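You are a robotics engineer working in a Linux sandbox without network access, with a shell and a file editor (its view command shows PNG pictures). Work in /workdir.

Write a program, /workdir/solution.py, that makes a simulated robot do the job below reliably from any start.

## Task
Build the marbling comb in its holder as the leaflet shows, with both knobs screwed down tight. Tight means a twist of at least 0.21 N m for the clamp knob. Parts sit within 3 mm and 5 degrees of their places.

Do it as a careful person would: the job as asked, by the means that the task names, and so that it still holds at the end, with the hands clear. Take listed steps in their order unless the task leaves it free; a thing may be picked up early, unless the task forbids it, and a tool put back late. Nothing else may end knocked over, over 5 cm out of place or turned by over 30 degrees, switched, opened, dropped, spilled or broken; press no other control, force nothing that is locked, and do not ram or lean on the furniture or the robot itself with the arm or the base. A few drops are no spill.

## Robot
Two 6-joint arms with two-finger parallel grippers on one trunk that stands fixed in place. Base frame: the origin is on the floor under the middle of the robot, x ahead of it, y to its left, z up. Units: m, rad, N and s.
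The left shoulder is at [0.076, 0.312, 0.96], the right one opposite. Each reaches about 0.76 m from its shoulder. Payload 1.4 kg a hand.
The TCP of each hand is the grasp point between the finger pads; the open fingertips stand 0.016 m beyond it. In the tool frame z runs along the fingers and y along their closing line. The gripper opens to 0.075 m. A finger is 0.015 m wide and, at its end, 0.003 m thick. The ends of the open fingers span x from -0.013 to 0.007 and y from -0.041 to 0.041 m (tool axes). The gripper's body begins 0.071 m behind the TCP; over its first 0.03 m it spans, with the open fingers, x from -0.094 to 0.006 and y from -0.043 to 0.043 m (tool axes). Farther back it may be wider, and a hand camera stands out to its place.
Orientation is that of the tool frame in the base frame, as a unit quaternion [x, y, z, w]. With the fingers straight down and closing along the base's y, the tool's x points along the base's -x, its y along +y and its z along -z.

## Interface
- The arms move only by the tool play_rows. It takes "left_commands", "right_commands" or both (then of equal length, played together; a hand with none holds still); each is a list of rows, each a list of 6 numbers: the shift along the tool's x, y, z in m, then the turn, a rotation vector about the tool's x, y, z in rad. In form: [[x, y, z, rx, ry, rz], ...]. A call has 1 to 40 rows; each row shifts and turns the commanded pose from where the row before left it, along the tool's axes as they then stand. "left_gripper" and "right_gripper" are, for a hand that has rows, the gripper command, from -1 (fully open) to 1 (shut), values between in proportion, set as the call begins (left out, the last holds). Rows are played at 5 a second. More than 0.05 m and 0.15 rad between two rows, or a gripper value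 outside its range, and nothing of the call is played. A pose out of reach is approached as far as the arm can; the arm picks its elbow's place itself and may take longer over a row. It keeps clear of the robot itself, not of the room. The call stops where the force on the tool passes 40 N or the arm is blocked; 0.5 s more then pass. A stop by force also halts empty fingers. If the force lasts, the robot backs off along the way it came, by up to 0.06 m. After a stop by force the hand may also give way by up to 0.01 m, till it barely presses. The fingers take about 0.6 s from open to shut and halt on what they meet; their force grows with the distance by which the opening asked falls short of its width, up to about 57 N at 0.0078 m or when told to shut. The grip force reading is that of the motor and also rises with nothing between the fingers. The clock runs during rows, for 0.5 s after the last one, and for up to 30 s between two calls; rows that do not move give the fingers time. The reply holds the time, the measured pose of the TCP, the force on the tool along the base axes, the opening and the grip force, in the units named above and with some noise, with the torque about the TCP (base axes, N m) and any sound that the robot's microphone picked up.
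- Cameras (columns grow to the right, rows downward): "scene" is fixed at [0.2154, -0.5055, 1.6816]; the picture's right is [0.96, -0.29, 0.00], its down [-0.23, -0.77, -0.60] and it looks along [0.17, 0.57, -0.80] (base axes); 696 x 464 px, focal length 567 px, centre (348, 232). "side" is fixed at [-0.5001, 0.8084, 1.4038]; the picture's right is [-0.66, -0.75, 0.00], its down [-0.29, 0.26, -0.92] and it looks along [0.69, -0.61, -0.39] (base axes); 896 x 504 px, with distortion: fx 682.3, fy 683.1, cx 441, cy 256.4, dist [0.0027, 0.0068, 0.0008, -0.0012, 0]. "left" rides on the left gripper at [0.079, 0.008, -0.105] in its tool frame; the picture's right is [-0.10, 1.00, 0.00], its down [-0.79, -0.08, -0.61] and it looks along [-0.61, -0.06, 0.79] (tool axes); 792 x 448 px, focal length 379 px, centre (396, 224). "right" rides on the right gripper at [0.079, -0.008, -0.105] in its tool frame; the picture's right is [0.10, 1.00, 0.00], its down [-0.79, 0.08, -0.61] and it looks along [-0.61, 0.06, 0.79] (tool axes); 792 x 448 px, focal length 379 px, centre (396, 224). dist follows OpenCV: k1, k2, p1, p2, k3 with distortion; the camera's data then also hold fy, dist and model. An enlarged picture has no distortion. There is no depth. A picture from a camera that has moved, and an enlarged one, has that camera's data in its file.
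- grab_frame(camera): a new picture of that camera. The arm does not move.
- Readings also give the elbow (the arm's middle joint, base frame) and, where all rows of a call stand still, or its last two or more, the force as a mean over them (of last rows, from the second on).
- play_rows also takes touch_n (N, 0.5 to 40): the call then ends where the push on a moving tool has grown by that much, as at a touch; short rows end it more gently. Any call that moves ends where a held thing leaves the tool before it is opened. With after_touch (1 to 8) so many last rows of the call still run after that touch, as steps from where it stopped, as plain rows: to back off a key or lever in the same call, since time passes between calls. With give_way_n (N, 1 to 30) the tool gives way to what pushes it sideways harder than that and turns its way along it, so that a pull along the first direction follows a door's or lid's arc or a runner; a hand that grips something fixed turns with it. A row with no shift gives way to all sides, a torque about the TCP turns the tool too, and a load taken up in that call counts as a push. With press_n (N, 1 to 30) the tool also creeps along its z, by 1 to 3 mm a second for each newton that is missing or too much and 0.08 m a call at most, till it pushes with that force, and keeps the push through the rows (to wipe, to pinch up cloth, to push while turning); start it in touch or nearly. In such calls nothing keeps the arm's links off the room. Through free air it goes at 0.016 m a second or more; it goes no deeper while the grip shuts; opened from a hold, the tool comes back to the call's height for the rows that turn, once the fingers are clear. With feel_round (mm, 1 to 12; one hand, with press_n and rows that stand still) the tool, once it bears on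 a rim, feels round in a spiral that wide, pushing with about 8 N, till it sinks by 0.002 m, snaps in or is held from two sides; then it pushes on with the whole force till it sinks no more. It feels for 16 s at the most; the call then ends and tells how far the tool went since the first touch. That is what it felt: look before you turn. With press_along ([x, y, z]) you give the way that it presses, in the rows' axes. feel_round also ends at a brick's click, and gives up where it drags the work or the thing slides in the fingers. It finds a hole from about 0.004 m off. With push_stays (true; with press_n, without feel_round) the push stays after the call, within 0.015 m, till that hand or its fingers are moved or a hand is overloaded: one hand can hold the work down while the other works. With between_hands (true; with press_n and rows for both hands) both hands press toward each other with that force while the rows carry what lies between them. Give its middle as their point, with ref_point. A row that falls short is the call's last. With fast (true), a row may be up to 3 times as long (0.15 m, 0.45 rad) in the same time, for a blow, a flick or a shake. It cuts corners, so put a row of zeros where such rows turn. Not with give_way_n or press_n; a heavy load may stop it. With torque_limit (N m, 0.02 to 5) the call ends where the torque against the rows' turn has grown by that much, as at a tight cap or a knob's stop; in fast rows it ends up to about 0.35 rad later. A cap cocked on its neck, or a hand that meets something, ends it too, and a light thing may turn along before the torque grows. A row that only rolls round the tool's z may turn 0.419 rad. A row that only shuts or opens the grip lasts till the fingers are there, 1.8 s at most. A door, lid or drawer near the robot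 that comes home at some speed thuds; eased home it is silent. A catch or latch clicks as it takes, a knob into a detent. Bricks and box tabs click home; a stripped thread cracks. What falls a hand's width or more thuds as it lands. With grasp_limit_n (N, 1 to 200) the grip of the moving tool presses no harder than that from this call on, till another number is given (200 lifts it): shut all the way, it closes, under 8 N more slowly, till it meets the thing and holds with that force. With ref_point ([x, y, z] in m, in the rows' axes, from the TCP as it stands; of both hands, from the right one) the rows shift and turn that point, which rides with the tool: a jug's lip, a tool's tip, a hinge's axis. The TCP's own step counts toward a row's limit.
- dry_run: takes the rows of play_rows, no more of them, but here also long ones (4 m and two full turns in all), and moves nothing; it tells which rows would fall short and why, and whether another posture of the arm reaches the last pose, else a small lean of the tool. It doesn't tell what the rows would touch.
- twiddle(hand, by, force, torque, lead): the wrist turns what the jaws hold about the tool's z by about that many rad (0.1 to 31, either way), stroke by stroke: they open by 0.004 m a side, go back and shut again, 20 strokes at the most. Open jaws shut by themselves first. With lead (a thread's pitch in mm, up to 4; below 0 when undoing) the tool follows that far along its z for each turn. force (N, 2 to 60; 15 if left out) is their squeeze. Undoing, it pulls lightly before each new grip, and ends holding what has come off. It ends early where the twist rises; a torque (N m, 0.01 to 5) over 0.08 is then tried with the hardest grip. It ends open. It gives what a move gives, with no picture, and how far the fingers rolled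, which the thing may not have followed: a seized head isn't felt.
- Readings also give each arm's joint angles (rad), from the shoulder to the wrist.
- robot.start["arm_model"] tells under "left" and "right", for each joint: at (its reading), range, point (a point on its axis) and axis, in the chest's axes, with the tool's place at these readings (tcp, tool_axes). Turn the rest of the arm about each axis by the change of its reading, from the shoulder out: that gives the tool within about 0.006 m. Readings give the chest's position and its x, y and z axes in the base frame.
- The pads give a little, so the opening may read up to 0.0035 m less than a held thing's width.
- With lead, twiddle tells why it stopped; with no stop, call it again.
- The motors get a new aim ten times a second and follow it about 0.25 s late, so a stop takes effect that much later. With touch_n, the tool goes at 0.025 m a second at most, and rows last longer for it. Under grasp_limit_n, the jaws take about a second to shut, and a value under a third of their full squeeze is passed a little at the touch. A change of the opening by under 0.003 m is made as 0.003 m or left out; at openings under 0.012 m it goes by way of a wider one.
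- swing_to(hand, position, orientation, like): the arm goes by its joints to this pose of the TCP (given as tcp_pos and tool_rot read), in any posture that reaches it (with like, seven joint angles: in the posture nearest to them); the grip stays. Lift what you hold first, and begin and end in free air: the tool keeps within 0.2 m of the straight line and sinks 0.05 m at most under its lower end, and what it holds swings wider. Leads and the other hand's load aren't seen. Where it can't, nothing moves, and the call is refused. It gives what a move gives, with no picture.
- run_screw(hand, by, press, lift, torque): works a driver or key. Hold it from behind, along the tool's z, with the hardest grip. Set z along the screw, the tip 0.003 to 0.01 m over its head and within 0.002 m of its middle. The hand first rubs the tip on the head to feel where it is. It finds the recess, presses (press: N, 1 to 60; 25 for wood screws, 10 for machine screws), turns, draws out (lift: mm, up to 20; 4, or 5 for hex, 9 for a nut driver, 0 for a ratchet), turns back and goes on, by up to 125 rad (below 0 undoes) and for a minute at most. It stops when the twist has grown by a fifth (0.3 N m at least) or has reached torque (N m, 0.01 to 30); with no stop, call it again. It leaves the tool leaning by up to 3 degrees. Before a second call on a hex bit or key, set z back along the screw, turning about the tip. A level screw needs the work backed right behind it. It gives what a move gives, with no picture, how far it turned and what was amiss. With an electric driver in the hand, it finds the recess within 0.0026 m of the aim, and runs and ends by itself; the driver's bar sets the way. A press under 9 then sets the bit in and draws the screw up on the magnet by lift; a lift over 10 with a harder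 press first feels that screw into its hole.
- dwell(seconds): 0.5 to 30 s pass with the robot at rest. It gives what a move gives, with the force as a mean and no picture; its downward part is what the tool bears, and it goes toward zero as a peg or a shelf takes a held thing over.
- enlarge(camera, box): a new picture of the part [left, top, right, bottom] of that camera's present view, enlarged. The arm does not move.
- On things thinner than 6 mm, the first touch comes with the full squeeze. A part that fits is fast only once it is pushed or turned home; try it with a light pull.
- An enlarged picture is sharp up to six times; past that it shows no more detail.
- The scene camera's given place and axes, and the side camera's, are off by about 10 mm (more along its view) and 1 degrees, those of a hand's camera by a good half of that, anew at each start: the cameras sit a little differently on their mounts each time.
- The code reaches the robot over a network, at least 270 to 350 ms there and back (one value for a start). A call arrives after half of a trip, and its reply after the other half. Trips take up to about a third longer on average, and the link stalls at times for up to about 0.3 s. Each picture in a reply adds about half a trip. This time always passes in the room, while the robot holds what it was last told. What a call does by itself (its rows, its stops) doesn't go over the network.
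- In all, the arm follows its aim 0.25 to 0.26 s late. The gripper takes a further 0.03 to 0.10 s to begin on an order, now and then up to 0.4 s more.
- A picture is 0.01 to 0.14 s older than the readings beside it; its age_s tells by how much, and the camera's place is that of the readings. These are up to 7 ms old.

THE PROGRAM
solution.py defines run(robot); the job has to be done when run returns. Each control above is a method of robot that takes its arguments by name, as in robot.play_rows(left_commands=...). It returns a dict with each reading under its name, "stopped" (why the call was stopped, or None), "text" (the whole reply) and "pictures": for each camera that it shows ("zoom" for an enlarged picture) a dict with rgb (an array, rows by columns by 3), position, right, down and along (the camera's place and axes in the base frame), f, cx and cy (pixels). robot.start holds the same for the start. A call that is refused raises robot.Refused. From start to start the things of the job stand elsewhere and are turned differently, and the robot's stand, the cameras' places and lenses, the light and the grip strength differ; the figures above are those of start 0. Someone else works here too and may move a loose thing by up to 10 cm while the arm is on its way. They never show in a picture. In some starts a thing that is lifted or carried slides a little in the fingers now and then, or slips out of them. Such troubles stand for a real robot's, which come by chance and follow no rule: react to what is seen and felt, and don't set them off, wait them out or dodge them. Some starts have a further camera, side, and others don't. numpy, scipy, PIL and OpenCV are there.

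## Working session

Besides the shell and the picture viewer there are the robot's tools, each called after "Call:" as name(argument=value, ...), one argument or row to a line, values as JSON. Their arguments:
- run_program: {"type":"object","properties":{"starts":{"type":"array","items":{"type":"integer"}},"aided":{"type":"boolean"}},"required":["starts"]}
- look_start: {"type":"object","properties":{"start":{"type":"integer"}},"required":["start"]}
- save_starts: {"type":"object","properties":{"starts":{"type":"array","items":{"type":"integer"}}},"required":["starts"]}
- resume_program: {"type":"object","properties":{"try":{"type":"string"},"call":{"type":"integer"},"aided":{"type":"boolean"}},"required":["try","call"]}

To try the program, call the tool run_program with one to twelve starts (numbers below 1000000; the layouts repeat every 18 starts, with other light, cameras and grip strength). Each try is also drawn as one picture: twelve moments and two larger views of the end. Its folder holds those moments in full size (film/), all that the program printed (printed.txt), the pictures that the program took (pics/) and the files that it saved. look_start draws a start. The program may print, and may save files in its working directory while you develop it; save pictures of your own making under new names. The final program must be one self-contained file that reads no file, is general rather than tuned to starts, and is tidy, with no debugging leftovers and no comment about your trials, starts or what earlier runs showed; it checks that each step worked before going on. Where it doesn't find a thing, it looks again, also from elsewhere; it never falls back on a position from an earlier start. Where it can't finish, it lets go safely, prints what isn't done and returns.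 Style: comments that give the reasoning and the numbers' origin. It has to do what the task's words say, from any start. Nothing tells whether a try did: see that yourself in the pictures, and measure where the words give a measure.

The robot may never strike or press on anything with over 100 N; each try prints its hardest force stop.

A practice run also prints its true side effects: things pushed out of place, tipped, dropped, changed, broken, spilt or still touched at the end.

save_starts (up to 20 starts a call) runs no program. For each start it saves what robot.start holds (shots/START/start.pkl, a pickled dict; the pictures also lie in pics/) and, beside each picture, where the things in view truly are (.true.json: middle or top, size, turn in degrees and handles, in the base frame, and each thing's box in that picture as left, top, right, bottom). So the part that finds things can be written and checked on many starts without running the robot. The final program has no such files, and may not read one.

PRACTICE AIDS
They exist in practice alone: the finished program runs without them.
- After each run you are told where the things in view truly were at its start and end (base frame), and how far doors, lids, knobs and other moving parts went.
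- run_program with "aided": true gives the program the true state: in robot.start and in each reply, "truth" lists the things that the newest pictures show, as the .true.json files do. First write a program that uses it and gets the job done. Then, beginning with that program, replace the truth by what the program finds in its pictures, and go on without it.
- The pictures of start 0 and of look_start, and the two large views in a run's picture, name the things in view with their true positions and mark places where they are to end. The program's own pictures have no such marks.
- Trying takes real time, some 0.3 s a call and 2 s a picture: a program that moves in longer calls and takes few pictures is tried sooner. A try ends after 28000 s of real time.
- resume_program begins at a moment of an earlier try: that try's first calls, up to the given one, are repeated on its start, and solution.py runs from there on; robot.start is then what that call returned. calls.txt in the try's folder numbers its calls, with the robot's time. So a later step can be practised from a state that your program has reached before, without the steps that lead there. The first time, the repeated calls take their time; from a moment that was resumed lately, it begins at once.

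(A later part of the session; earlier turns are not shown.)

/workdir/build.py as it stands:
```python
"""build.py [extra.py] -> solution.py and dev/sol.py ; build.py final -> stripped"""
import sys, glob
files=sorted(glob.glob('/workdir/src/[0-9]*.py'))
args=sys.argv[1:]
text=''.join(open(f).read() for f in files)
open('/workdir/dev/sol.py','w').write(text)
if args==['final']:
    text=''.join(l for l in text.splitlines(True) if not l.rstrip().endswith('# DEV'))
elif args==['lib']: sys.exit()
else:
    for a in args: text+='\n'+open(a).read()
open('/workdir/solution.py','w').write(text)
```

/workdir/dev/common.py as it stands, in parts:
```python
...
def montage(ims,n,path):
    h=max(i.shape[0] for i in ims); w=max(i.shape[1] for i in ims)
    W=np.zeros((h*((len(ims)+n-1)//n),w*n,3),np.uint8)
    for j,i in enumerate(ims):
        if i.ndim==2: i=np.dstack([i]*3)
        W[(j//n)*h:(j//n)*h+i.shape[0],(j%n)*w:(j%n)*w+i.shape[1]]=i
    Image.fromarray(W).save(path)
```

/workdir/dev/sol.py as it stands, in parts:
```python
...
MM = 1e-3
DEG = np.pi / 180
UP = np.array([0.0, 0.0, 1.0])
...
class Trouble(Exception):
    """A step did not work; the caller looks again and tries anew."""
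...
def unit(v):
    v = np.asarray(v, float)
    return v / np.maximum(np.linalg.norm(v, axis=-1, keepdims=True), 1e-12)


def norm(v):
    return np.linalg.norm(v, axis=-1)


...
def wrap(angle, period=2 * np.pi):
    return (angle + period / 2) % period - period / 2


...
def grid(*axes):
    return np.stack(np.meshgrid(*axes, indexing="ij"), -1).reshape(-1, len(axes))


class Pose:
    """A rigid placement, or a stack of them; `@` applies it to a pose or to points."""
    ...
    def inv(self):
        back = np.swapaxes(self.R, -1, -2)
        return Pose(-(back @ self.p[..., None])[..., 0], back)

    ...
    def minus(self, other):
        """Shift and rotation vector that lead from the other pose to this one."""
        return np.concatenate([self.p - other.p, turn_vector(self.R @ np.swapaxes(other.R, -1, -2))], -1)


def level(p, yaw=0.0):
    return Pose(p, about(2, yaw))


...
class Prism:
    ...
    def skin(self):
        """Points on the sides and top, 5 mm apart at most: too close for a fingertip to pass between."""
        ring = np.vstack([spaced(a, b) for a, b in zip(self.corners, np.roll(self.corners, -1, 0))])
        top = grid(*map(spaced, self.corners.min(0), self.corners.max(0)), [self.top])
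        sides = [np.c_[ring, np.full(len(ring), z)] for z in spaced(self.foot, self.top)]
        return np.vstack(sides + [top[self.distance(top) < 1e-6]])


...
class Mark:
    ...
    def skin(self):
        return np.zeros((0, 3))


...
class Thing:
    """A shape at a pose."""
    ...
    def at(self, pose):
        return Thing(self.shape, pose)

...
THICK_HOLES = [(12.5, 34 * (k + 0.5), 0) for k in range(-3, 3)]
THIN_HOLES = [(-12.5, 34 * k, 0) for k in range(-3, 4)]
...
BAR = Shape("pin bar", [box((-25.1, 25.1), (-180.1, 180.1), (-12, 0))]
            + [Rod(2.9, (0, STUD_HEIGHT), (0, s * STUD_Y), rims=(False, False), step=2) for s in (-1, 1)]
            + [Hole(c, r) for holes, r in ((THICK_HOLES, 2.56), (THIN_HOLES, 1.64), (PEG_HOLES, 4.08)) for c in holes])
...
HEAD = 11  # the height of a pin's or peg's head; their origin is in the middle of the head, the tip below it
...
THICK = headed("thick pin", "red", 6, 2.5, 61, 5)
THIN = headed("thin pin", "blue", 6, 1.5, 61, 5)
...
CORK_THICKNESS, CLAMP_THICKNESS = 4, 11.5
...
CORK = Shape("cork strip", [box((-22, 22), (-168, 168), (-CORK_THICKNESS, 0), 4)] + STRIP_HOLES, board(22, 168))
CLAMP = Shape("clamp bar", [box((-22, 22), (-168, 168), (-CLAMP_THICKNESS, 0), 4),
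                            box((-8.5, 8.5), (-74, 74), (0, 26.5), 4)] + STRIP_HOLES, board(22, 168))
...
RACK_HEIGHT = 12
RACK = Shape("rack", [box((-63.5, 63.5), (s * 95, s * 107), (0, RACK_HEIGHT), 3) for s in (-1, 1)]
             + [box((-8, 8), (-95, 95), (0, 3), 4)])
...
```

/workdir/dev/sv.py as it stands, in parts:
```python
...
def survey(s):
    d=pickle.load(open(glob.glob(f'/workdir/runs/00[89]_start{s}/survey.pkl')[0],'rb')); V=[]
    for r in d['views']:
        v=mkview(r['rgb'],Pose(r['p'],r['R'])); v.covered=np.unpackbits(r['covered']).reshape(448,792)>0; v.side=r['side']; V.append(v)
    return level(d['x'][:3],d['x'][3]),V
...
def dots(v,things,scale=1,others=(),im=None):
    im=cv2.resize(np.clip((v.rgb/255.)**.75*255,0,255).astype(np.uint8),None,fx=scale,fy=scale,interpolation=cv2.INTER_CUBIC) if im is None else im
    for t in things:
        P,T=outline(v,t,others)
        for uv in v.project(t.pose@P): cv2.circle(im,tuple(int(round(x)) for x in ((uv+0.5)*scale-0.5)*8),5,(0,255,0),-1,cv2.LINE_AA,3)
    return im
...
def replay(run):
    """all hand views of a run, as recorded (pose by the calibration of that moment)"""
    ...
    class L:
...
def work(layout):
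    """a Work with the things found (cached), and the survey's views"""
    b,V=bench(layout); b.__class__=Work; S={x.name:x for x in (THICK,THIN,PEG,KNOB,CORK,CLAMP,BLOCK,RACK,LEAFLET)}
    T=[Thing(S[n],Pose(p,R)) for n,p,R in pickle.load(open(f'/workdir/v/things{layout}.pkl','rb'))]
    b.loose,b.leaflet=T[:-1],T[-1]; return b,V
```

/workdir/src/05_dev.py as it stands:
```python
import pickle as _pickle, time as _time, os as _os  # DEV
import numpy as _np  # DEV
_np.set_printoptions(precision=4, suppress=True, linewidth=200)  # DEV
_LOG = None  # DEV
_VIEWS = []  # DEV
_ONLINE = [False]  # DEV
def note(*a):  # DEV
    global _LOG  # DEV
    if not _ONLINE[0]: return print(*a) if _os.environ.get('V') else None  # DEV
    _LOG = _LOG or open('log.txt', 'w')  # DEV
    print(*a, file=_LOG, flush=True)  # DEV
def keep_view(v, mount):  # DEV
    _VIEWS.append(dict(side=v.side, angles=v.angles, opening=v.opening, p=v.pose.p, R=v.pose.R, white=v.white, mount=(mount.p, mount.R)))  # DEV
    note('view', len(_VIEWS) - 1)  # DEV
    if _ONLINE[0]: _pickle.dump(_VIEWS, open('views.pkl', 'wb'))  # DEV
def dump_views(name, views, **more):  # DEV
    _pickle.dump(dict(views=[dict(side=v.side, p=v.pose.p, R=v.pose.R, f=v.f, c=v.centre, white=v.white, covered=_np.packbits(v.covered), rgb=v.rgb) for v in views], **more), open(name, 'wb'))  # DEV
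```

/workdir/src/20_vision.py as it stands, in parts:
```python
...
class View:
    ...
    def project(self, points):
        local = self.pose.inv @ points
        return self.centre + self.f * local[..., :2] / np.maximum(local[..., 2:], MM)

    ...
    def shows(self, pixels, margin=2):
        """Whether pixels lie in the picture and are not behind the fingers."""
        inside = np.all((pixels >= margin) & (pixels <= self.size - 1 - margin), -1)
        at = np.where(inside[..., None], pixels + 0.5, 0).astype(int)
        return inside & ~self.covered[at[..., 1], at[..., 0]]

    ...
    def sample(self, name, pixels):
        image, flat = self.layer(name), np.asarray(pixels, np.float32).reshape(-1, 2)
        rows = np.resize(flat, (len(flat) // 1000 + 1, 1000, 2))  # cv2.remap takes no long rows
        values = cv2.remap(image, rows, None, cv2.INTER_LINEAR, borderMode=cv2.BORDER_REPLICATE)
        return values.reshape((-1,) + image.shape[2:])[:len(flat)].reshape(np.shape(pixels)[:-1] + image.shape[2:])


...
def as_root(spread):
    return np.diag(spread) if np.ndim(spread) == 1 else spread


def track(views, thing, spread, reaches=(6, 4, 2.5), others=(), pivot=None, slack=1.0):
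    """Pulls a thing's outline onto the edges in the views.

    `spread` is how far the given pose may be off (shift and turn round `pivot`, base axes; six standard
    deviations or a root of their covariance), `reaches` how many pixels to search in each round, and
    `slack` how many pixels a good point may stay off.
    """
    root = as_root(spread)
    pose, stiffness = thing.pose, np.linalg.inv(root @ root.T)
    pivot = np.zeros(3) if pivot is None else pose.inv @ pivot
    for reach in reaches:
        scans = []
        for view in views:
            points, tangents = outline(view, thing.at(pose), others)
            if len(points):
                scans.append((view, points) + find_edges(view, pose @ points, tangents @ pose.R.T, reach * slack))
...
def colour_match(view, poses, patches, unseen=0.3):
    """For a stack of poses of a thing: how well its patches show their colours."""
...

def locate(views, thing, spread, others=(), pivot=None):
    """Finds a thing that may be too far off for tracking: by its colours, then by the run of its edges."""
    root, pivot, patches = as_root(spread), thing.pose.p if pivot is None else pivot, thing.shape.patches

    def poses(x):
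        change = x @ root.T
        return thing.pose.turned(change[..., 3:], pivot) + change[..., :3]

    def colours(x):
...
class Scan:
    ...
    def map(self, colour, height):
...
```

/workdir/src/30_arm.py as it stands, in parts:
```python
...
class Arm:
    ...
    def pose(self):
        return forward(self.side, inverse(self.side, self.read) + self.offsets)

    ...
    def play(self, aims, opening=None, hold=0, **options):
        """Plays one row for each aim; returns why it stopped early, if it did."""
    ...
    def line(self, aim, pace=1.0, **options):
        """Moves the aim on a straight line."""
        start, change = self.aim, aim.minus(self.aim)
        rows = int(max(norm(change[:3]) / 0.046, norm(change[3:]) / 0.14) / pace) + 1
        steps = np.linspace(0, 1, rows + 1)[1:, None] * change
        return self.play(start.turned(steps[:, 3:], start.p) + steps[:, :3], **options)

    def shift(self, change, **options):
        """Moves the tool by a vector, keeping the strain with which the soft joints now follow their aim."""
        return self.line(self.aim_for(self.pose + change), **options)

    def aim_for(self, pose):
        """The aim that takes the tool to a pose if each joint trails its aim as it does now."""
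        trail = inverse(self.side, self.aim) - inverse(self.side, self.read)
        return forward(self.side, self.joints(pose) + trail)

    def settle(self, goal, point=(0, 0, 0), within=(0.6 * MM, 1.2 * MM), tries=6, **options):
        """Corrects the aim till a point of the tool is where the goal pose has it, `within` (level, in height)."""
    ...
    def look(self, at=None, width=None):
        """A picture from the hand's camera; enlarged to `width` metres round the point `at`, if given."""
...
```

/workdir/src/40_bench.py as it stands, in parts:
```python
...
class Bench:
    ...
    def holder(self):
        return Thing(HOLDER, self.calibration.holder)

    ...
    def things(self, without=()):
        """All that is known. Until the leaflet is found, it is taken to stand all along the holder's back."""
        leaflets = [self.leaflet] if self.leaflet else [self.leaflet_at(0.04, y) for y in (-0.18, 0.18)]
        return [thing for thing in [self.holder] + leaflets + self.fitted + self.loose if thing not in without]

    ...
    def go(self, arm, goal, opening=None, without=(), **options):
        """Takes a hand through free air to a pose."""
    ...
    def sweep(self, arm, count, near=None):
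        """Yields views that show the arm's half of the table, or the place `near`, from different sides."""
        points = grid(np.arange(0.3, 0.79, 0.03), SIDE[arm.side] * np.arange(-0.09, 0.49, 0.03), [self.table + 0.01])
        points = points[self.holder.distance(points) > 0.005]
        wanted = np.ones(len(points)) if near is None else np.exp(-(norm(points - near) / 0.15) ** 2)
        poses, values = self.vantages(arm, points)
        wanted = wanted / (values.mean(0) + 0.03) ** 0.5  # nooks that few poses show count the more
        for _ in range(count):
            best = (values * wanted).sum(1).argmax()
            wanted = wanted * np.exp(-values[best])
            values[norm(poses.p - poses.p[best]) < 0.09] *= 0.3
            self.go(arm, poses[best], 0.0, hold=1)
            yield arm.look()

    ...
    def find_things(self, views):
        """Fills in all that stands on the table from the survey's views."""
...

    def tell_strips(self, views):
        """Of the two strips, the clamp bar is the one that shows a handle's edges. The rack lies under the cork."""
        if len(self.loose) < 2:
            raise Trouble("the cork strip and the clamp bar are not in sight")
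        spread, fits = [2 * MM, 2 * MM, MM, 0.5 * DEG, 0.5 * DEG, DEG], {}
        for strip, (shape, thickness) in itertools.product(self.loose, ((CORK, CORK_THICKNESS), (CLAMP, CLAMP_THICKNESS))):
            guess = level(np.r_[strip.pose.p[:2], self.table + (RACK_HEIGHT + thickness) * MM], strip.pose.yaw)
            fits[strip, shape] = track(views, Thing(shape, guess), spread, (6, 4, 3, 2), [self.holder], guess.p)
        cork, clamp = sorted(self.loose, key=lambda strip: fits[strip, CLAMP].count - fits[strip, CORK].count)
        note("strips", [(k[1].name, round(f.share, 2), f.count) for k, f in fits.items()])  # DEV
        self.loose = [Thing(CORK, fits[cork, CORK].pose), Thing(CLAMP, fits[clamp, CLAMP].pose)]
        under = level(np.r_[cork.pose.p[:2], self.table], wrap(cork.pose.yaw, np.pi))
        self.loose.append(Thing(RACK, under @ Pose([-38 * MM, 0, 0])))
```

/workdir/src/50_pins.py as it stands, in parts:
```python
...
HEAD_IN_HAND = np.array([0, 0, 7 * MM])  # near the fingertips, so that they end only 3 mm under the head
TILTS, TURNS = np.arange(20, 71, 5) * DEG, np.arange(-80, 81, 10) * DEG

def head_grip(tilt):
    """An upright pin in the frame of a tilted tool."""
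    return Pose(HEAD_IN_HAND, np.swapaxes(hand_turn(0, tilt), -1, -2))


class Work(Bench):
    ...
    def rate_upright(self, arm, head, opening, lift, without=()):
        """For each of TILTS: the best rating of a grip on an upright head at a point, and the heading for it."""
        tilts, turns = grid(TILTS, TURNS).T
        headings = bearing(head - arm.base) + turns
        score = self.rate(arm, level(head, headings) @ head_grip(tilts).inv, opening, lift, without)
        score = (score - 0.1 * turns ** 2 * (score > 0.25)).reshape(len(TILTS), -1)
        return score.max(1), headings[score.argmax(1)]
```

```bash
cd /workdir && python - <<'E'
p='/workdir/src/40_bench.py'; s=open(p).read()
a=s.index("    def tell_strips")
s=s[:a]+'''    def tell_strips(self, views):
        """Of the two strips, the cork is the speckled one (about three times as grainy). The rack lies under it."""
        def grain(strip):
            points, values = strip.pose @ (grid((-15, 15), np.arange(-160, 161, 2), [0]) * MM), [[0.01]]
            for view in views:
                pixels = view.project(points)
                step = 1.5 * unit(view.project(points + MM * strip.pose.R[:, 1]) - pixels)
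                before, here, after = (view.sample("tint", pixels + k * step)[:, 2] for k in (-1, 0, 1))
                sharp = view.shows(pixels, 5) & (norm(points - view.pose.p) < 0.33) & (view.sample("wood", pixels) > 0.3)
                values.append(np.abs(before + after - 2 * here)[sharp])
            return np.median(np.concatenate(values))

        if len(self.loose) < 2:
            raise Trouble("the cork strip and the clamp bar are not in sight")
        strips, self.loose = sorted(self.loose, key=grain, reverse=True), []
        for strip, shape, thickness in zip(strips, (CORK, CLAMP), (CORK_THICKNESS, CLAMP_THICKNESS)):
            guess = level(np.r_[strip.pose.p[:2], self.table + (RACK_HEIGHT + thickness) * MM], wrap(strip.pose.yaw, np.pi))
            fit = track(views, Thing(shape, guess), [2 * MM, 2 * MM, MM, 0.5 * DEG, 0.5 * DEG, DEG], (6, 4, 3, 2), [self.holder], guess.p)
            self.loose.append(Thing(shape, fit.pose))
        cork = self.loose[0].pose
        self.loose.append(Thing(RACK, level(np.r_[cork.p[:2], self.table], cork.yaw) @ Pose([-38 * MM, 0, 0])))
'''
s=s.replace("np.arange(-0.09, 0.49, 0.03)","np.arange(-0.09, 0.53, 0.03)")
open(p,'w').write(s)
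p='/workdir/src/20_vision.py'; s=open(p).read()
s=s.replace("others=(), pivot=None, slack=1.0):","others=(), pivot=None):")
s=s.replace('''    deviations or a root of their covariance), `reaches` how many pixels to search in each round, and
    `slack` how many pixels a good point may stay off.
    """
    root = as_root(spread)''','''    deviations or a root of their covariance), and `reaches` how many pixels to search in each round.
    """
    slack = max(1.0, views[0].f / 950)  # in a much enlarged picture, the models' own errors exceed a pixel
    root = as_root(spread)''')
open(p,'w').write(s)
E
cat >> src/50_pins.py <<'E'

    def plan_upright(self, arm, pin, hole):
        """The rating, tilt and the two headings with which a hand best takes a standing pin to a hole."""
        at_pin, pin_headings = self.rate_upright(arm, pin.pose.p, 2 * pin.shape.head + 0.014, 0.04, [pin])
        at_hole, hole_headings = self.rate_upright(arm, self.holder.pose @ seat(hole, RELEASE), 0.02, 0.045)
        score = np.minimum(at_pin, at_hole)
        best = np.argmax(score - 0.3 * (TILTS - 45 * DEG) ** 2 * (score > 0.2))  # at 45 degrees the camera sees most
        return score[best], TILTS[best], pin_headings[best], hole_headings[best]

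    def inspect(self, arm, thing):
        """Finds a small thing anew in an enlarged picture and returns its pose."""
        view = arm.look(thing.pose @ thing.shape.skin.mean(0), 0.13)
        others = self.things([thing])
        fit = locate([view], thing, [2 * MM, 2 * MM, MM, 1.5 * DEG, 1.5 * DEG, 1e-4], others)
        colour = colour_match(view, fit.pose, thing.shape.patches[:1])
        note("inspect", thing.shape.name, round(fit.share, 2), fit.count, round(colour, 2), (fit.pose.minus(thing.pose) / UNITS).round(1))  # DEV
        keep(view, thing.at(fit.pose))  # DEV
        if fit.share < 0.5 or colour < 0.3:
            raise Trouble(f"a {thing.shape.name} is not where it was")
        return fit.pose

    def take_upright(self, arm, pin, tilt, heading):
        def grasp():
            return level(pin.pose.p, heading) @ head_grip(tilt).inv

        self.go(arm, grasp() + 0.035 * UP, 2 * pin.shape.head + 0.014, hold=1)
        pin.pose = self.inspect(arm, pin)
        arm.line(arm.aim_for(grasp()), pace=0.4, hold=2)
        arm.settle(grasp(), HEAD_IN_HAND, (0.8 * MM, 1.2 * MM), 4)
        arm.play([], 0.0, hold=3, grasp_limit_n=GRIP)
        if abs(arm.opening - 2 * pin.shape.head + 1.5 * MM) > 2.5 * MM:
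            raise Trouble(f"the fingers missed a {pin.shape.name}")
        self.loose.remove(pin)
        arm.load = pin.at(arm.pose.inv @ level(pin.pose.p, heading))
        arm.shift(0.045 * UP, pace=0.3)

    def sight_pin(self, arm, bar, spread):
        """Measures the held pin and the bar under it in one picture. Returns the bar's pose."""
        pin = arm.load
        view = arm.look(arm.pose @ pin.pose @ (0.6 * pin.shape.tip), 0.135)
        held = pin.at(arm.pose @ pin.pose)
        find = locate if spread > MM else track
        fit = find([view], held, [spread] * 3 + [spread / 0.03] * 2 + [1e-4], pivot=held.pose.p)
        note("in hand", round(fit.share, 2), fit.count, (fit.pose.minus(held.pose) / UNITS).round(1), "tip", ((fit.pose @ pin.shape.tip - held.pose @ pin.shape.tip) / MM).round(1))  # DEV
        if fit.share < 0.5:
            raise Trouble(f"the {pin.shape.name} is not in the hand")
        pin.pose, held.pose = arm.pose.inv @ fit.pose, fit.pose
        under = held.pose @ pin.shape.tip
        fit = track([view], Thing(BAR, bar), [1.5 * MM] * 3 + [0.3 * DEG] * 3, (12, 7, 4, 2.5), [held] + self.fitted, under)
        note("bar", round(fit.share, 2), fit.count, ((fit.pose @ (bar.inv @ under) - under) / MM).round(1), (fit.pose.minus(bar)[3:] / DEG).round(1))  # DEV
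        keep(view, held, Thing(BAR, fit.pose))  # DEV
        return fit.pose

    def insert(self, arm, hole, heading):
        """Sets the held pin or peg into a hole of the bar."""
        pin, bar = arm.load, self.holder.pose
        length = norm(pin.shape.tip) - HEAD / 2 * MM

        def tool(height):
            return bar @ level(seat(hole, height), heading - bar.yaw) @ pin.pose.inv

        self.go(arm, tool(length + 0.012), hold=2)
        bar = self.sight_pin(arm, bar, 1.5 * MM)
        for _ in range(4):
            arm.settle(tool(length + 2.5 * MM), pin.pose @ pin.shape.tip, (0.5 * MM, 1.3 * MM), 5)
            bar = self.sight_pin(arm, bar, 0.5 * MM)
            off = bar.inv @ arm.pose @ pin.pose @ pin.shape.tip - np.array(hole) * MM
            note("off", (off / MM).round(1))  # DEV
            if norm(off[:2]) < 0.7 * MM:
                break
        arm.line(arm.aim_for(tool(length - 0.010)), pace=0.1, hold=2)
        note("in", ((bar.inv @ arm.pose @ pin.pose @ pin.shape.tip - np.array(hole) * MM) / MM).round(1))  # DEV
        keep(arm.look(bar @ seat(hole, 0.015), 0.135), pin.at(arm.pose @ pin.pose), Thing(BAR, bar))  # DEV
        if (bar.inv @ arm.pose @ pin.pose @ pin.shape.tip)[2] > -5 * MM:
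            raise Trouble(f"a {pin.shape.name} did not enter its hole")
        arm.line(arm.aim_for(tool(RELEASE)), pace=0.2, hold=1)
        note("in", ((bar.inv @ arm.pose @ pin.pose @ pin.shape.tip - np.array(hole) * MM) / MM).round(1))  # DEV
        arm.play([], 2 * pin.shape.head + 0.009, hold=3)
        arm.load = None
        arm.shift(0.025 * UP, pace=0.4, hold=1)
        placed = pin.at(bar @ Pose(seat(hole)))
        self.fitted.append(placed)
        view = arm.look(placed.pose.p, 0.1)
        fit = locate([view], placed, [0.5 * MM, 0.5 * MM, 3 * MM, 0.5 * DEG, 0.5 * DEG, 1e-4], self.things([placed]))
        note("seated", round(fit.share, 2), fit.count, (fit.pose.minus(placed.pose) / UNITS).round(1))  # DEV
        keep(view, placed.at(fit.pose))  # DEV
E
python - <<'E'
p='/workdir/src/50_pins.py'; s=open(p).read()
s=s.replace('''

def head_grip''','''RELEASE = 10 * MM  # a pin is let go this far above its seat, where the fingers are well clear of the bar
GRIP = 15


def seat(hole, height=0.0):
    """Where the middle of a head is, in the bar's frame, when it is `height` short of resting on a hole."""
    return np.array(hole) * MM + (HEAD / 2 * MM + height) * UP


def head_grip''',1)
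open(p,'w').write(s)
E
cat >> src/05_dev.py <<'E'
UNITS = _np.r_[[1e-3] * 3, [_np.pi / 180] * 3]  # DEV
_KEPT = []  # DEV
def keep(view, *things):  # DEV
    _KEPT.append((len(_VIEWS) - 1, [(t.shape.name, t.pose.p, t.pose.R) for t in things]))  # DEV
    if _ONLINE[0]: _pickle.dump(_KEPT, open('kept.pkl', 'wb'))  # DEV
E
cat > dev/e8.py <<'E'

def run(robot):
    _ONLINE[0]=True
    b=Work(robot); views=b.survey(); b.find_things(views); H=b.holder.pose
    done=0
    for shape,holes in ((THICK,THICK_HOLES),(THIN,THIN_HOLES)):
        pins=sorted([t for t in b.loose if t.shape is shape],key=lambda t:t.pose.p[1])
        for pin,hole in list(zip(pins,holes))[:3][::-1]:
            arm=b.arms['left' if pin.pose.p[1]>H.p[1] else 'right']
            score,tilt,h0,h1=b.plan_upright(arm,pin,hole); note('PLAN',shape.name,hole,round(score,2),tilt/DEG,round(h0/DEG),round(h1/DEG))
            try:
                b.take_upright(arm,pin,tilt,h0); b.insert(arm,hole,h1); done+=1
            except Trouble as t:
                print(done,t); note('TROUBLE',t); return
    print(done)
E
python build.py dev/e8.py && cd dev && cat > t26.py <<'E'
from sv import *
import sys,time
for s in map(int,sys.argv[1:]):
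    b,V=work(s); t0=time.time(); H=b.holder.pose; out=f'{s}'
    strips=b.loose[:2]; rest=b.loose[3:]; b.loose=strips; b.tell_strips(V); out+=' cork x %.0f clamp x %.0f '%tuple((H.inv@t.pose.p)[0]/MM for t in b.loose[:2]); b.loose+=rest
    pickle.dump([(t.shape.name,t.pose.p,t.pose.R) for t in b.loose+[b.leaflet]],open(f'/workdir/v/things{s}.pkl','wb'))
    for shape,holes in ((THICK,THICK_HOLES),(THIN,THIN_HOLES)):
        pins=sorted([t for t in b.loose if t.shape is shape],key=lambda t:t.pose.p[1]); out+=' |'
        for pin,hole in zip(pins,holes):
            arm=b.arms['left' if pin.pose.p[1]>H.p[1] else 'right']; m,t,_,_=b.plan_upright(arm,pin,hole); out+=f' {m:.1f}@{t/DEG:.0f}'
            b.loose.remove(pin); b.fitted.append(pin.at(H@level(seat(hole))))
    print(out)
E
(python t26.py 0 1 2 3 4 5 6 7 8 & python t26.py 9 10 11 12 13 14 15 16 17; wait)
```

```text
9 cork x -127 clamp x -203  | 0.8@60 0.8@60 0.9@65 1.0@70 0.9@65 0.9@65 | 0.8@65 0.8@55 0.8@60 1.0@65 1.0@65 1.0@70 1.0@65
10 cork x -97 clamp x -210  | 0.9@65 0.9@65 0.9@65 0.8@70 0.9@70 1.0@70 | 1.0@65 0.9@65 1.0@65 0.9@70 1.0@70 1.0@70 1.0@70
11 cork x -116 clamp x -231  | 0.9@65 0.9@65 0.9@65 0.9@65 0.9@65 0.9@60 | 0.9@65 0.9@65 0.9@65 0.9@65 0.9@65 1.0@65 1.0@65
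12 cork x -120 clamp x -188  | 0.9@65 0.9@65 0.9@65 -0.6@70 0.3@65 0.9@65 | 1.0@65 0.9@65 1.0@65 0.1@65 0.9@65 0.9@65 0.9@65
13 cork x -105 clamp x -180  | 0.9@65 0.9@65 0.9@60 0.9@65 0.9@65 0.9@65 | 1.0@65 0.9@65 0.9@65 0.9@65 0.9@65 0.9@65 0.9@65
14 cork x -117 clamp x -217  | 0.9@65 0.9@65 0.9@60 0.9@65 0.9@60 0.9@65 | 1.0@65 0.9@65 1.0@65 0.9@65 1.0@65 1.0@65 0.9@65
15 cork x -121 clamp x -180  | 0.9@60 0.9@65 0.9@65 0.9@65 0.9@65 0.9@65 | 1.0@65 1.0@65 0.9@65 0.9@65 0.9@65 0.9@65 0.9@60
16 cork x -118 clamp x -193  | 0.9@65 0.9@65 0.9@65 0.9@65 0.9@60 0.9@65 | 0.9@65 0.9@65 1.0@65 0.9@65 1.0@65 1.0@65 0.9@65
17 cork x -118 clamp x -194  | 0.9@65 0.9@65 0.9@65 0.9@65 0.9@65 0.9@65 | 1.0@65 1.0@65 0.9@65 1.0@65 0.9@65 0.9@65 1.0@65
0 cork x -111 clamp x -187  | 0.8@60 0.9@60 0.8@60 0.9@65 0.9@65 0.9@65 | 0.8@60 0.8@50 0.8@60 0.9@65 0.9@65 0.9@65 1.0@65
1 cork x -99 clamp x -176  | 0.9@65 0.9@60 0.9@65 0.9@60 0.8@60 0.9@65 | 0.9@65 0.9@65 0.8@60 0.9@65 0.9@65 0.9@65 1.0@65
2 cork x -137 clamp x -247  | 0.9@65 0.9@65 0.9@65 0.7@50 0.9@65 0.9@60 | 0.9@65 1.0@65 0.9@65 0.9@65 0.9@65 1.0@65 1.0@65
3 cork x -142 clamp x -219  | 0.8@60 0.8@60 0.9@60 0.9@65 0.9@60 0.9@65 | 0.7@50 0.8@55 0.8@50 0.9@65 0.9@65 1.0@65 0.9@65
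4 cork x -91 clamp x -140  | 0.9@65 0.9@65 0.9@65 0.9@65 0.9@65 0.8@55 | 0.9@65 1.0@65 1.0@65 0.8@65 0.9@65 0.8@60 0.9@65
5 cork x -139 clamp x -258  | 0.9@65 0.9@65 0.9@65 0.8@55 0.8@60 0.9@65 | 0.9@65 0.9@65 0.9@65 0.8@60 1.0@65 0.9@65 0.9@65
6 cork x -120 clamp x -200  | 0.9@65 0.9@65 0.9@65 0.9@65 0.9@65 0.9@65 | 1.0@65 0.9@65 0.8@65 1.0@65 0.9@65 0.9@65 1.0@65
7 cork x -115 clamp x -191  | 0.9@65 0.9@65 0.9@65 0.9@65 0.9@65 0.9@65 | 0.9@65 1.0@65 0.9@65 1.0@65 0.9@65 0.9@65 0.9@65
8 cork x -102 clamp x -192  | 0.9@65 0.9@65 0.9@65 0.9@60 0.9@65 0.9@65 | 1.0@65 1.0@65 0.9@65 0.9@65 1.0@65 0.9@65 1.0@65
```

Call:
run_program(
  starts=[0,9,12],
)

```text
start 0: the program ran to its end; ended at 125 s after 53 calls; force stops 0; side effects: comb bold3 is still touched; picture: runs/014_start0/film.png
truly, at the start (base frame, m): thin pin middle [0.361, 0.327, 0.774], turned 105.0 degrees; thick pin middle [0.371, 0.288, 0.774], turned 105.0 degrees; thin pin middle [0.399, 0.337, 0.774], turned 105.0 degrees; guide peg middle [0.594, 0.235, 0.751], turned 132.0 degrees; thick pin middle [0.439, 0.348, 0.774], turned 105.0 degrees; thin pin middle [0.448, 0.309, 0.774], turned 105.0 degrees; thick pin middle [0.477, 0.358, 0.774], turned 105.0 degrees; thin pin middle [0.487, 0.319, 0.774], turned 105.0 degrees; thick pin middle [0.479, -0.228, 0.774], turned 96.0 degrees; thin pin middle [0.484, -0.267, 0.774], turned 96.0 degrees; guide peg middle [0.37, -0.21, 0.746], turned -20.0 degrees; thick pin middle [0.523, -0.265, 0.774], turned 96.0 degrees; thin pin middle [0.559, -0.219, 0.774], turned 96.0 degrees; thick pin middle [0.563, -0.261, 0.774], turned 96.0 degrees; thin pin middle [0.6, -0.217, 0.774], turned 96.0 degrees; cork strip middle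 [0.464, -0.007, 0.754], turned -98.0 degrees
truly, at the end (base frame, m): thin pin middle [0.361, 0.327, 0.774], turned 105.0 degrees; thick pin middle [0.371, 0.288, 0.774], turned 105.0 degrees; thin pin middle [0.399, 0.337, 0.774], turned 105.0 degrees; guide peg middle [0.594, 0.235, 0.751], turned 132.0 degrees; thick pin middle [0.439, 0.348, 0.774], turned 105.0 degrees; thin pin middle [0.448, 0.309, 0.774], turned 105.0 degrees; thick pin middle [0.477, 0.358, 0.774], turned 105.0 degrees; thin pin middle [0.487, 0.319, 0.774], turned 105.0 degrees; thick pin middle [0.588, 0.017, 0.845], turned 137.0 degrees; thin pin middle [0.484, -0.267, 0.774], turned 96.0 degrees; guide peg middle [0.37, -0.21, 0.746], turned -20.0 degrees; thick pin middle [0.523, -0.265, 0.774], turned 96.0 degrees; thin pin middle [0.559, -0.219, 0.774], turned 96.0 degrees; thick pin middle [0.563, -0.261, 0.774], turned 96.0 degrees; thin pin middle [0.6, -0.217, 0.774], turned 96.0 degrees; cork strip middle [0.464, -0.007, 0.754], turned -98.0 degrees
0 the thick pin is not in the hand

start 9: the program ran to its end; ended at 136 s after 63 calls; force stops 0; side effects: comb bold3 is still touched; picture: runs/014_start9/film.png
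truly, at the start (base frame, m): thin pin middle [0.441, 0.342, 0.774], turned 120.0 degrees; thick pin middle [0.461, 0.308, 0.774], turned 120.0 degrees; thin pin middle [0.475, 0.362, 0.774], turned 120.0 degrees; guide peg middle [0.748, 0.389, 0.746], turned 40.0 degrees; thick pin middle [0.511, 0.384, 0.774], turned 120.0 degrees; thin pin middle [0.53, 0.348, 0.774], turned 120.0 degrees; thick pin middle [0.544, 0.403, 0.774], turned 120.0 degrees; thin pin middle [0.565, 0.368, 0.774], turned 120.0 degrees; thick pin middle [0.448, -0.148, 0.774], turned 88.0 degrees; thin pin middle [0.448, -0.187, 0.774], turned 88.0 degrees; guide peg middle [0.359, 0.03, 0.746], turned -106.0 degrees; thick pin middle [0.487, -0.19, 0.774], turned 88.0 degrees; thin pin middle [0.529, -0.149, 0.774], turned 88.0 degrees; thick pin middle [0.527, -0.191, 0.774], turned 88.0 degrees; thin pin middle [0.57, -0.152, 0.774], turned 88.0 degrees; cork strip middle [0.499, 0.057, 0.754], turned -91.0 degrees
truly, at the end (base frame, m): thin pin middle [0.441, 0.342, 0.774], turned 120.0 degrees; thick pin middle [0.461, 0.308, 0.774], turned 120.0 degrees; thin pin middle [0.475, 0.362, 0.774], turned 120.0 degrees; guide peg middle [0.748, 0.389, 0.746], turned 40.0 degrees; thick pin middle [0.511, 0.384, 0.774], turned 120.0 degrees; thin pin middle [0.53, 0.348, 0.774], turned 120.0 degrees; thick pin middle [0.544, 0.403, 0.774], turned 120.0 degrees; thin pin middle [0.565, 0.368, 0.774], turned 120.0 degrees; thick pin middle [0.646, 0.065, 0.842], turned 113.0 degrees; thin pin middle [0.448, -0.187, 0.774], turned 88.0 degrees; guide peg middle [0.359, 0.03, 0.746], turned -106.0 degrees; thick pin middle [0.487, -0.19, 0.774], turned 88.0 degrees; thin pin middle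 [0.529, -0.149, 0.774], turned 88.0 degrees; thick pin middle [0.527, -0.191, 0.774], turned 88.0 degrees; thin pin middle [0.57, -0.152, 0.774], turned 88.0 degrees; cork strip middle [0.499, 0.057, 0.754], turned -91.0 degrees
0 a thick pin did not enter its hole

start 12: the program ran to its end; ended at 177 s after 84 calls; force stops 0; side effects: comb bold5 is still touched; picture: runs/014_start12/film.png
truly, at the start (base frame, m): thin pin middle [0.487, 0.236, 0.774], turned 99.0 degrees; thick pin middle [0.493, 0.197, 0.774], turned 99.0 degrees; thin pin middle [0.527, 0.242, 0.774], turned 99.0 degrees; guide peg middle [0.544, 0.312, 0.746], turned 51.0 degrees; thick pin middle [0.567, 0.249, 0.774], turned 99.0 degrees; thin pin middle [0.572, 0.209, 0.774], turned 99.0 degrees; thick pin middle [0.606, 0.254, 0.774], turned 99.0 degrees; thin pin middle [0.612, 0.214, 0.774], turned 99.0 degrees; thick pin middle [0.448, -0.321, 0.774], turned 94.0 degrees; thin pin middle [0.452, -0.36, 0.774], turned 94.0 degrees; guide peg middle [0.421, -0.118, 0.746], turned 2.0 degrees; thick pin middle [0.491, -0.36, 0.774], turned 94.0 degrees; thin pin middle [0.529, -0.315, 0.774], turned 94.0 degrees; thick pin middle [0.531, -0.357, 0.774], turned 94.0 degrees; thin pin middle [0.57, -0.314, 0.774], turned 94.0 degrees; cork strip middle [0.563, -0.112, 0.754], turned -93.0 degrees
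truly, at the end (base frame, m): thin pin middle [0.487, 0.236, 0.774], turned 99.0 degrees; thick pin middle [0.493, 0.197, 0.774], turned 99.0 degrees; thin pin middle [0.527, 0.242, 0.774], turned 99.0 degrees; guide peg middle [0.544, 0.312, 0.746], turned 51.0 degrees; thick pin middle [0.567, 0.249, 0.774], turned 99.0 degrees; thin pin middle [0.572, 0.209, 0.774], turned 99.0 degrees; thick pin middle [0.606, 0.254, 0.774], turned 99.0 degrees; thin pin middle [0.612, 0.214, 0.774], turned 99.0 degrees; thick pin middle [0.687, -0.088, 0.793], turned 136.0 degrees; thin pin middle [0.452, -0.36, 0.774], turned 94.0 degrees; guide peg middle [0.421, -0.118, 0.746], turned 2.0 degrees; thick pin middle [0.491, -0.36, 0.774], turned 94.0 degrees; thin pin middle [0.53, -0.315, 0.774], turned 94.0 degrees; thick pin middle [0.682, -0.12, 0.844], turned 117.0 degrees; thin pin middle [0.57, -0.314, 0.774], turned 94.0 degrees; cork strip middle [0.563, -0.112, 0.754], turned -93.0 degrees
1 the thick pin is not in the hand
```

```bash
cd /workdir && cat >> dev/sv.py <<'E'
SHAPES={x.name:x for x in list(globals().values()) if isinstance(x,Shape)}
def sheet(run,picks=None,n=3,out='/workdir/v/k.png',scale=.8,over=True):
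    """the kept views of a run with their fitted things drawn in"""
    if not run.startswith('/'): run=glob.glob(f'/workdir/runs/{run.replace("_","_start")}')[0]
    K=pickle.load(open(run+'/kept.pkl','rb')); L=replay(run); ims=[]
    K=K if picks is None else K[picks] if isinstance(picks,slice) else [k for k in K if k[0] in picks]
    for i,ts in K:
        v=L[i]; T=[Thing(SHAPES[a],Pose(p,R)) for a,p,R in ts if a in SHAPES]
        im=dots(v,T if over else [],scale*792/v.size[0])[::-1,::-1].copy(); cv2.putText(im,str(i),(5,20),0,.7,(255,0,255),2); ims.append(im)
    montage(ims,n,out); return [k[0] for k in K]
def kept(run,i):
    run=glob.glob(f'/workdir/runs/{run.replace("_","_start")}')[0]; K=pickle.load(open(run+'/kept.pkl','rb'))
    return replay(run)[i],[Thing(SHAPES[a],Pose(p,R)) for j,ts in K if j==i for a,p,R in ts]
E
for s in 9 12; do sed -n '/PLAN/,$p' runs/014_start$s/log.txt | grep -v '^view\|^look' | cut -c1-170; echo; done; cd dev; python -c "
from sv import *
print(sheet('014_12'))"
```

```text
PLAN thick pin (12.5, -17.0, 0) 0.92 65.0 20 41
play right 107.3 11 [ 0.4449 -0.1568  0.8344] [-0.7 -1.3  0.3] [-0.  -0.3  0. ] [-0.7 -0.2  2. ] 0.026 
inspect thick pin 0.97 155 0.77 [-0.1 -0.6 -0.3 -0.  -2.   0. ]
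play right 109.9 4 [ 0.4437 -0.1597  0.7992] [ 0.6 -0.1  0.4] [-0.  -0.6  0.1] [-0.23 -0.13  0.23] 0.026 
settle [-0.3 -1.  -0.2] [ 0.   0.3 -0. ]
play right 111.3 3 [ 0.4436 -0.159   0.7991] [1.  0.3 0.8] [ 0.  -0.4  0.1] [ 0.19 -0.24 -0.12] 0.026 
settle [-0.4 -0.3 -0.4] [-0.1 -0.2 -0. ]
play right 113.8 3 [ 0.4441 -0.1591  0.8   ] [ 0.5  0.4 -0.1] [-0.1 -0.3  0.2] [0.21 0.01 0.01] 0.011 
play right 115.3 4 [ 0.4441 -0.1587  0.8444] [ 0.8 -0.1  0.6] [-0.  -0.3  0.1] [ 0.6 -0.5 -2.3] 0.011 
play right 118.5 11 [0.6404 0.0459 0.8788] [0.8 0.5 0.9] [ 0.2 -0.5  0.2] [-1.95 -1.36  0.06] 0.011 
in hand 0.56 71 [-4.2  2.4 -0.1 -1.7  1.8  0. ] tip [-5.9  0.7 -0. ]
bar 0.26 39 [-0.3  0.4  0. ] [-0.   0.1  0. ]
settle [-8.  -0.5  9. ] [-1.9  2.2 -0.3]
play right 120.8 3 [0.6466 0.0452 0.8706] [ 0.2 -0.4 -0. ] [ 0.1 -0.1  0.2] [ 0.06 -0.07  0.63] 0.011 
settle [1.9 0.9 0.5] [ 0.  -0.3  0.1]
play right 122.3 3 [0.6458 0.0441 0.8691] [-0.6 -0.1  1. ] [0.1 0.  0.1] [ 0.72  0.57 -0.3 ] 0.011 
settle [ 1.  -0.2 -1. ] [ 0.1 -0.2  0. ]
play right 123.7 3 [0.6447 0.0445 0.8694] [-0.3 -0.2  1.7] [ 0.1  0.  -0. ] [ 1.32  0.92 -0.6 ] 0.011 
settle [-0.3  0.1 -0.7] [-0.1 -0.   0.2]
in hand 0.57 73 [-0.2 -0.2 -0.1 -0.5  0.3  0. ] tip [-0.5 -0.6 -0.1]
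bar 0.27 62 [ 0.8  0.5 -0.1] [-0.1  0.  -0.1]
off [-2.7 -1.2  2.3]
settle [-2.7 -1.1 -0.2] [-0.4  0.3  0.1]
play right 125.8 3 [0.6468 0.0446 0.8718] [-0.   0.3 -0.5] [ 0.1  0.  -0.2] [0.09 0.11 0.24] 0.011 
settle [ 0.7 -0.4  1.8] [ 0.  -0.   0.2]
play right 127.2 3 [0.6462 0.0452 0.8696] [-0.1  0.1 -0.1] [0.2 0.  0.1] [0.46 0.53 0.41] 0.011 
settle [ 0.1  0.1 -0.5] [-0.1 -0.  -0.3]
in hand 0.6 76 [-0.  -0.1  0.   0.   0.  -0. ] tip [-0. -0.  0.]
bar 0.3 67 [-0.5  1.2  0.6] [-0.1  0.   0. ]
off [-0.4 -1.6  1.8]
settle [-0.5 -1.6 -0.7] [ 0.   0.1 -0.3]
play right 129.2 3 [0.6461 0.0462 0.8707] [ 0.3  0.7 -0.5] [ 0.1 -0.   0.2] [-0.77 -0.54 -0.13] 0.011 
settle [ 0.6 -0.1  0.1] [ 0.1 -0.1 -0.1]
play right 130.6 3 [0.6461 0.0461 0.8705] [-0.2  1.  -0.4] [0.  0.  0.4] [-0.18 -0.47 -0.05] 0.011 
settle [ 0.6 -0.2 -0.1] [ 0.1 -0.1 -0.3]
play right 132.0 3 [0.645  0.0462 0.8691] [0.3 1.3 1.1] [-0.1 -0.   0.4] [ 1.63  0.92 -0.18] 0.011 
settle [-0.6 -0.1 -1.5] [0.1 0.  0.1]
play right 133.4 3 [0.6456 0.0468 0.871 ] [0.3 0.9 0.8] [-0.2 -0.1  0.1] [-0.6  -0.51 -0.35] 0.011 
settle [-0.   0.5  0.4] [0.1 0.1 0.2]
in hand 0.59 75 [ 0.  -0.  -0.   0.1 -0.2  0. ] tip [ 0.2  0.1 -0. ]
bar 0.89 201 [-0.6  0.2  1.9] [ 0.6 -0.2  0.1]
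off [-0.   0.3  1. ]
play right 135.8 5 [0.6485 0.0474 0.8675] [-2.6 -0.3 -6.8] [-0.5  0.8 -0. ] [-1.26 -0.57  2.54] 0.011 
in [ 4.5  1.7 -2.4]
TROUBLE a thick pin did not enter its hole

PLAN thick pin (12.5, -17.0, 0) 0.9 65.0 -26 6
play right 112.7 12 [ 0.4286 -0.3369  0.8366] [-0.7 -0.2 -0.6] [0.1 0.1 0. ] [0.2 0.6 0.6] 0.026 
inspect thick pin 0.83 134 0.82 [-0.7 -2.2  0.4  1.2  3.6 -0. ]
play right 115.3 4 [ 0.4265 -0.3396  0.801 ] [-0.1 -0.6  0. ] [0.2 0.  0.2] [-0.59  0.12  0.92] 0.026 
settle [-0.7 -0.5 -0.5] [-0.2  0.  -0.3]
play right 116.8 3 [ 0.4269 -0.3404  0.8021] [ 0.   0.6 -0.5] [-0.  -0.1  0.1] [ 0.1  -0.04 -0.77] 0.026 
settle [-0.3 -1.1  0.6] [0.3 0.1 0.1]
play right 118.2 3 [ 0.4276 -0.3383  0.801 ] [-0.4 -0.3 -0. ] [ 0.1 -0.2 -0.1] [-0.57 -0.43  0.84] 0.026 
settle [ 0.5  0.9 -0.5] [-0.1  0.1  0.2]
play right 119.7 3 [ 0.4277 -0.3396  0.8018] [-0.9  0.  -0.3] [ 0.1  0.2 -0.1] [-0.09  0.15  0.53] 0.026 
settle [ 0.5 -0.4  0.3] [-0.  -0.4  0. ]
play right 122.1 3 [ 0.4268 -0.3396  0.801 ] [-0.1  0.1  0.5] [ 0.1  0.1 -0.1] [0.09 0.04 0.09] 0.0108 
play right 123.7 4 [ 0.4254 -0.3401  0.8455] [1.  0.6 1.1] [ 0.1  0.1 -0.1] [ 1.   0.  -1.2] 0.0108 
play right 127.1 12 [ 0.6804 -0.1212  0.8799] [1.  0.6 0.1] [-0.1 -0.1  0.2] [-1.92 -0.72  0.11] 0.0108 
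in hand 0.92 108 [ 1.9 -1.5  0.4  0.3 -2.1  0. ] tip [ 4.  -1.2  0.5]
bar 0.33 14 [ 0.5 -0.8  0.1] [ 0.2 -0.  -0.1]
settle [ 2.2 -0.2 10.1] [ 0.2 -2.  -0.1]
play right 129.6 3 [ 0.681  -0.1208  0.871 ] [ 0.2  0.5 -0.8] [-0.   0.  -0.1] [-1.86 -0.66  0.28] 0.0108 
settle [ 1.  -0.7  0.5] [-0.  -0.1  0.3]
play right 131.1 3 [ 0.6803 -0.1198  0.8695] [0.1 0.2 0.3] [0.  0.2 0. ] [-0.15  0.15  0.14] 0.0108 
settle [ 0.3  0.2 -1.1] [-0.  -0.1 -0.1]
in hand 0.88 104 [-0.2 -0.  -0.  -0.   0.1  0. ] tip [-0.2 -0.  -0. ]
bar 0.22 25 [ 0.2 -0.2  0.5] [-0.   0.2 -0.1]
off [-0.2  1.4  1.5]
settle [-0.1  1.4 -1. ] [-0.1 -0.3 -0. ]
play right 133.3 3 [ 0.6803 -0.1214  0.8702] [0.5 0.4 0.6] [0.2 0.  0.1] [-0.85 -0.4  -0.25] 0.0108 
settle [-0.5 -1.4 -0.9] [-0.1  0.2 -0.2]
play right 134.7 3 [ 0.6816 -0.1207  0.8724] [-0.5  0.8 -0.7] [ 0.3 -0.1  0.3] [-1.7  -0.55  0.31] 0.0108 
settle [ 0.9 -0.6  1.3] [-0.1  0.1 -0.2]
play right 136.2 3 [ 0.6805 -0.1204  0.8699] [-0.5  1.   0.5] [ 0.1 -0.3 -0. ] [ 1.1   0.32 -0.24] 0.0108 
settle [-0.3  0.1 -1.2] [0.3 0.2 0.3]
in hand 0.86 101 [-0.1 -0.  -0.   0.   0.1  0. ] tip [-0.2 -0.  -0. ]
bar 0.74 89 [ 0.6 -1.   1.2] [-0.1 -0.4 -0.2]
off [-1.2  2.   0.4]
settle [-1.1  2.1 -2.1] [0.3 0.6 0.3]
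play right 138.2 3 [ 0.68   -0.1212  0.87  ] [ 0.5 -0.   2.5] [-0.1 -0.4 -0.1] [ 1.91  0.99 -0.33] 0.0108 
settle [-1.1  0.3 -2.2] [0.2 0.2 0. ]
play right 139.7 3 [ 0.6804 -0.1209  0.8719] [ 1.1 -0.3  2.8] [ 0.  -0.4 -0.3] [-0.31 -0.3  -0.87] 0.0108 
settle [-0.5  0.2 -0.3] [-0.1 -0.1  0.2]
play right 141.1 3 [ 0.6809 -0.1216  0.8724] [1.1 0.1 2.6] [ 0.3 -0.2  0. ] [ 1.18  0.22 -0.53] 0.0108 
settle [ 0.1 -0.7  0.2] [-0.3 -0.2 -0.3]
play right 142.6 3 [ 0.6816 -0.1215  0.8738] [0.4 0.5 1. ] [ 0.1 -0.   0.2] [-0.73 -0.82  0.19] 0.0108 
settle [ 0.8 -0.3  1.6] [ 0.1 -0.1 -0.2]
play right 144.1 3 [ 0.6811 -0.1213  0.8723] [0.3 0.6 0.8] [ 0.1 -0.1  0.2] [ 0.58 -0.02  0.24] 0.0108 
settle [ 0.1 -0.   0.1] [0.1 0.  0. ]
in hand 0.9 106 [-0.1  0.   0.  -0.  -0.  -0. ] tip [-0. -0.  0.]
bar 0.9 101 [ 0.1 -0.3 -0.3] [-0. -0. -0.]
off [-0.   1.2  3.2]
settle [0.  1.2 0.7] [ 0.2 -0.   0.2]
play right 146.2 3 [ 0.6809 -0.122   0.8718] [0.4 0.3 0.6] [-0.1 -0.1 -0.1] [0.51 0.73 0.01] 0.0108 
settle [-0.2 -0.4 -0.1] [0.1 0.1 0.1]
in hand 0.87 103 [-0.1 -0.  -0.   0.  -0.  -0. ] tip [-0.1 -0.  -0. ]
bar 0.92 103 [ 0.3 -0.3  0. ] [ 0.  -0.  -0.1]
off [-0.4  0.5  2.5]
play right 148.6 5 [ 0.6819 -0.1216  0.8609] [-0.1 -0.5 -1. ] [ 0.   0.1 -0.2] [-0.2  -0.03  0.61] 0.0108 
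in [ 0.6 -0.  -8.5]
play right 151.1 5 [ 0.6814 -0.1227  0.8291] [-0.  -0.3 -1. ] [ 0.1 -0.  -0.2] [-0.5  0.3  0.4] 0.0108 
in [ -0.1  -1.1 -40.3]
play right 152.7 3 [ 0.6816 -0.1233  0.8287] [-0.3  0.3 -0.6] [ 0.1 -0.  -0.2] [0.35 0.18 0.07] 0.0209 
play right 154.1 3 [ 0.6808 -0.1235  0.8506] [0.5 0.7 2.5] [ 0.1 -0.  -0.2] [ 1.1 -0.5 -0.8] 0.0209 
seated 0.89 93 [-1.  -0.5  0.7  0.  -0.  -0. ]
PLAN thick pin (12.5, -51.0, 0) 0.88 65.0 0 23
play right 158.6 11 [ 0.5108 -0.3811  0.8358] [-0.5 -0.   0.5] [-0.1 -0.1  0.3] [ 1.5  1.  -0.2] 0.0258 
inspect thick pin 0.82 73 0.58 [ 0.5 -1.7 -0.  -0.2  1.  -0. ]
play right 161.3 4 [ 0.5104 -0.3837  0.8009] [-0.   0.   0.6] [0.1 0.1 0.3] [-0.42  0.55  0.3 ] 0.0258 
settle [-0.4 -0.9 -0.3] [-0.2 -0.2 -0.1]
play right 162.8 3 [ 0.5113 -0.3826  0.8014] [-0.5 -0.2  0.4] [0.3 0.4 0.2] [-0.56 -0.47  0.03] 0.0258 
settle [0.5 0.1 0.2] [-0.2 -0.2  0.1]
play right 165.2 3 [ 0.5112 -0.3822  0.8016] [-0.5 -0.6  0.3] [0.1 0.1 0.2] [-0.13  0.29 -0.21] 0.011 
play right 166.9 4 [ 0.51   -0.3819  0.8454] [ 0.6 -0.8  1.6] [ 0.  -0.2  0.2] [ 0.5  0.6 -0.4] 0.0108 
play right 170.5 12 [ 0.6803 -0.1554  0.8806] [0.2 0.1 0.2] [ 0.1 -0.1  0.1] [-0.4   0.17 -0.32] 0.0108 
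in hand 0.5 70 [ 2.5 -5.1  0.1  0.9 -0.5  0. ] tip [ 3.  -4.1  0.1]
bar 0.84 42 [ 1.1 -2.1  0.9] [ 0.1 -0.3 -0.2]
settle [ 1.8 -1.4  8.6] [ 0.9 -0.   0. ]
play right 173.0 3 [ 0.6783 -0.1529  0.8709] [ 0.4 -0.1  1.3] [ 0.1 -0.1 -0.1] [-0.11 -0.19  0.31] 0.0108 
settle [-0.4 -0.6 -1.2] [-0. -0.  0.]
play right 174.5 3 [ 0.6797 -0.1523  0.8731] [-0.5 -0.2  0.3] [ 0.   0.3 -0.1] [-1.92 -0.73 -0.01] 0.0108 
settle [1.3 0.1 1. ] [ 0.  -0.4  0. ]
play right 175.9 3 [ 0.6786 -0.1527  0.8717] [-0.4  0.1  0.7] [ 0.1  0.1 -0.1] [-0.26 -0.21 -0.08] 0.0108 
settle [-0.3 -0.3 -0.4] [-0.   0.1  0. ]
in hand 0.48 66 [ 0.   0.   0.1 -0.  -0.1  0. ] tip [ 0.1 -0.   0.1]
TROUBLE the thick pin is not in the hand

[20, 21, 22, 23, 24, 25, 26, 27, 28, 29]
```

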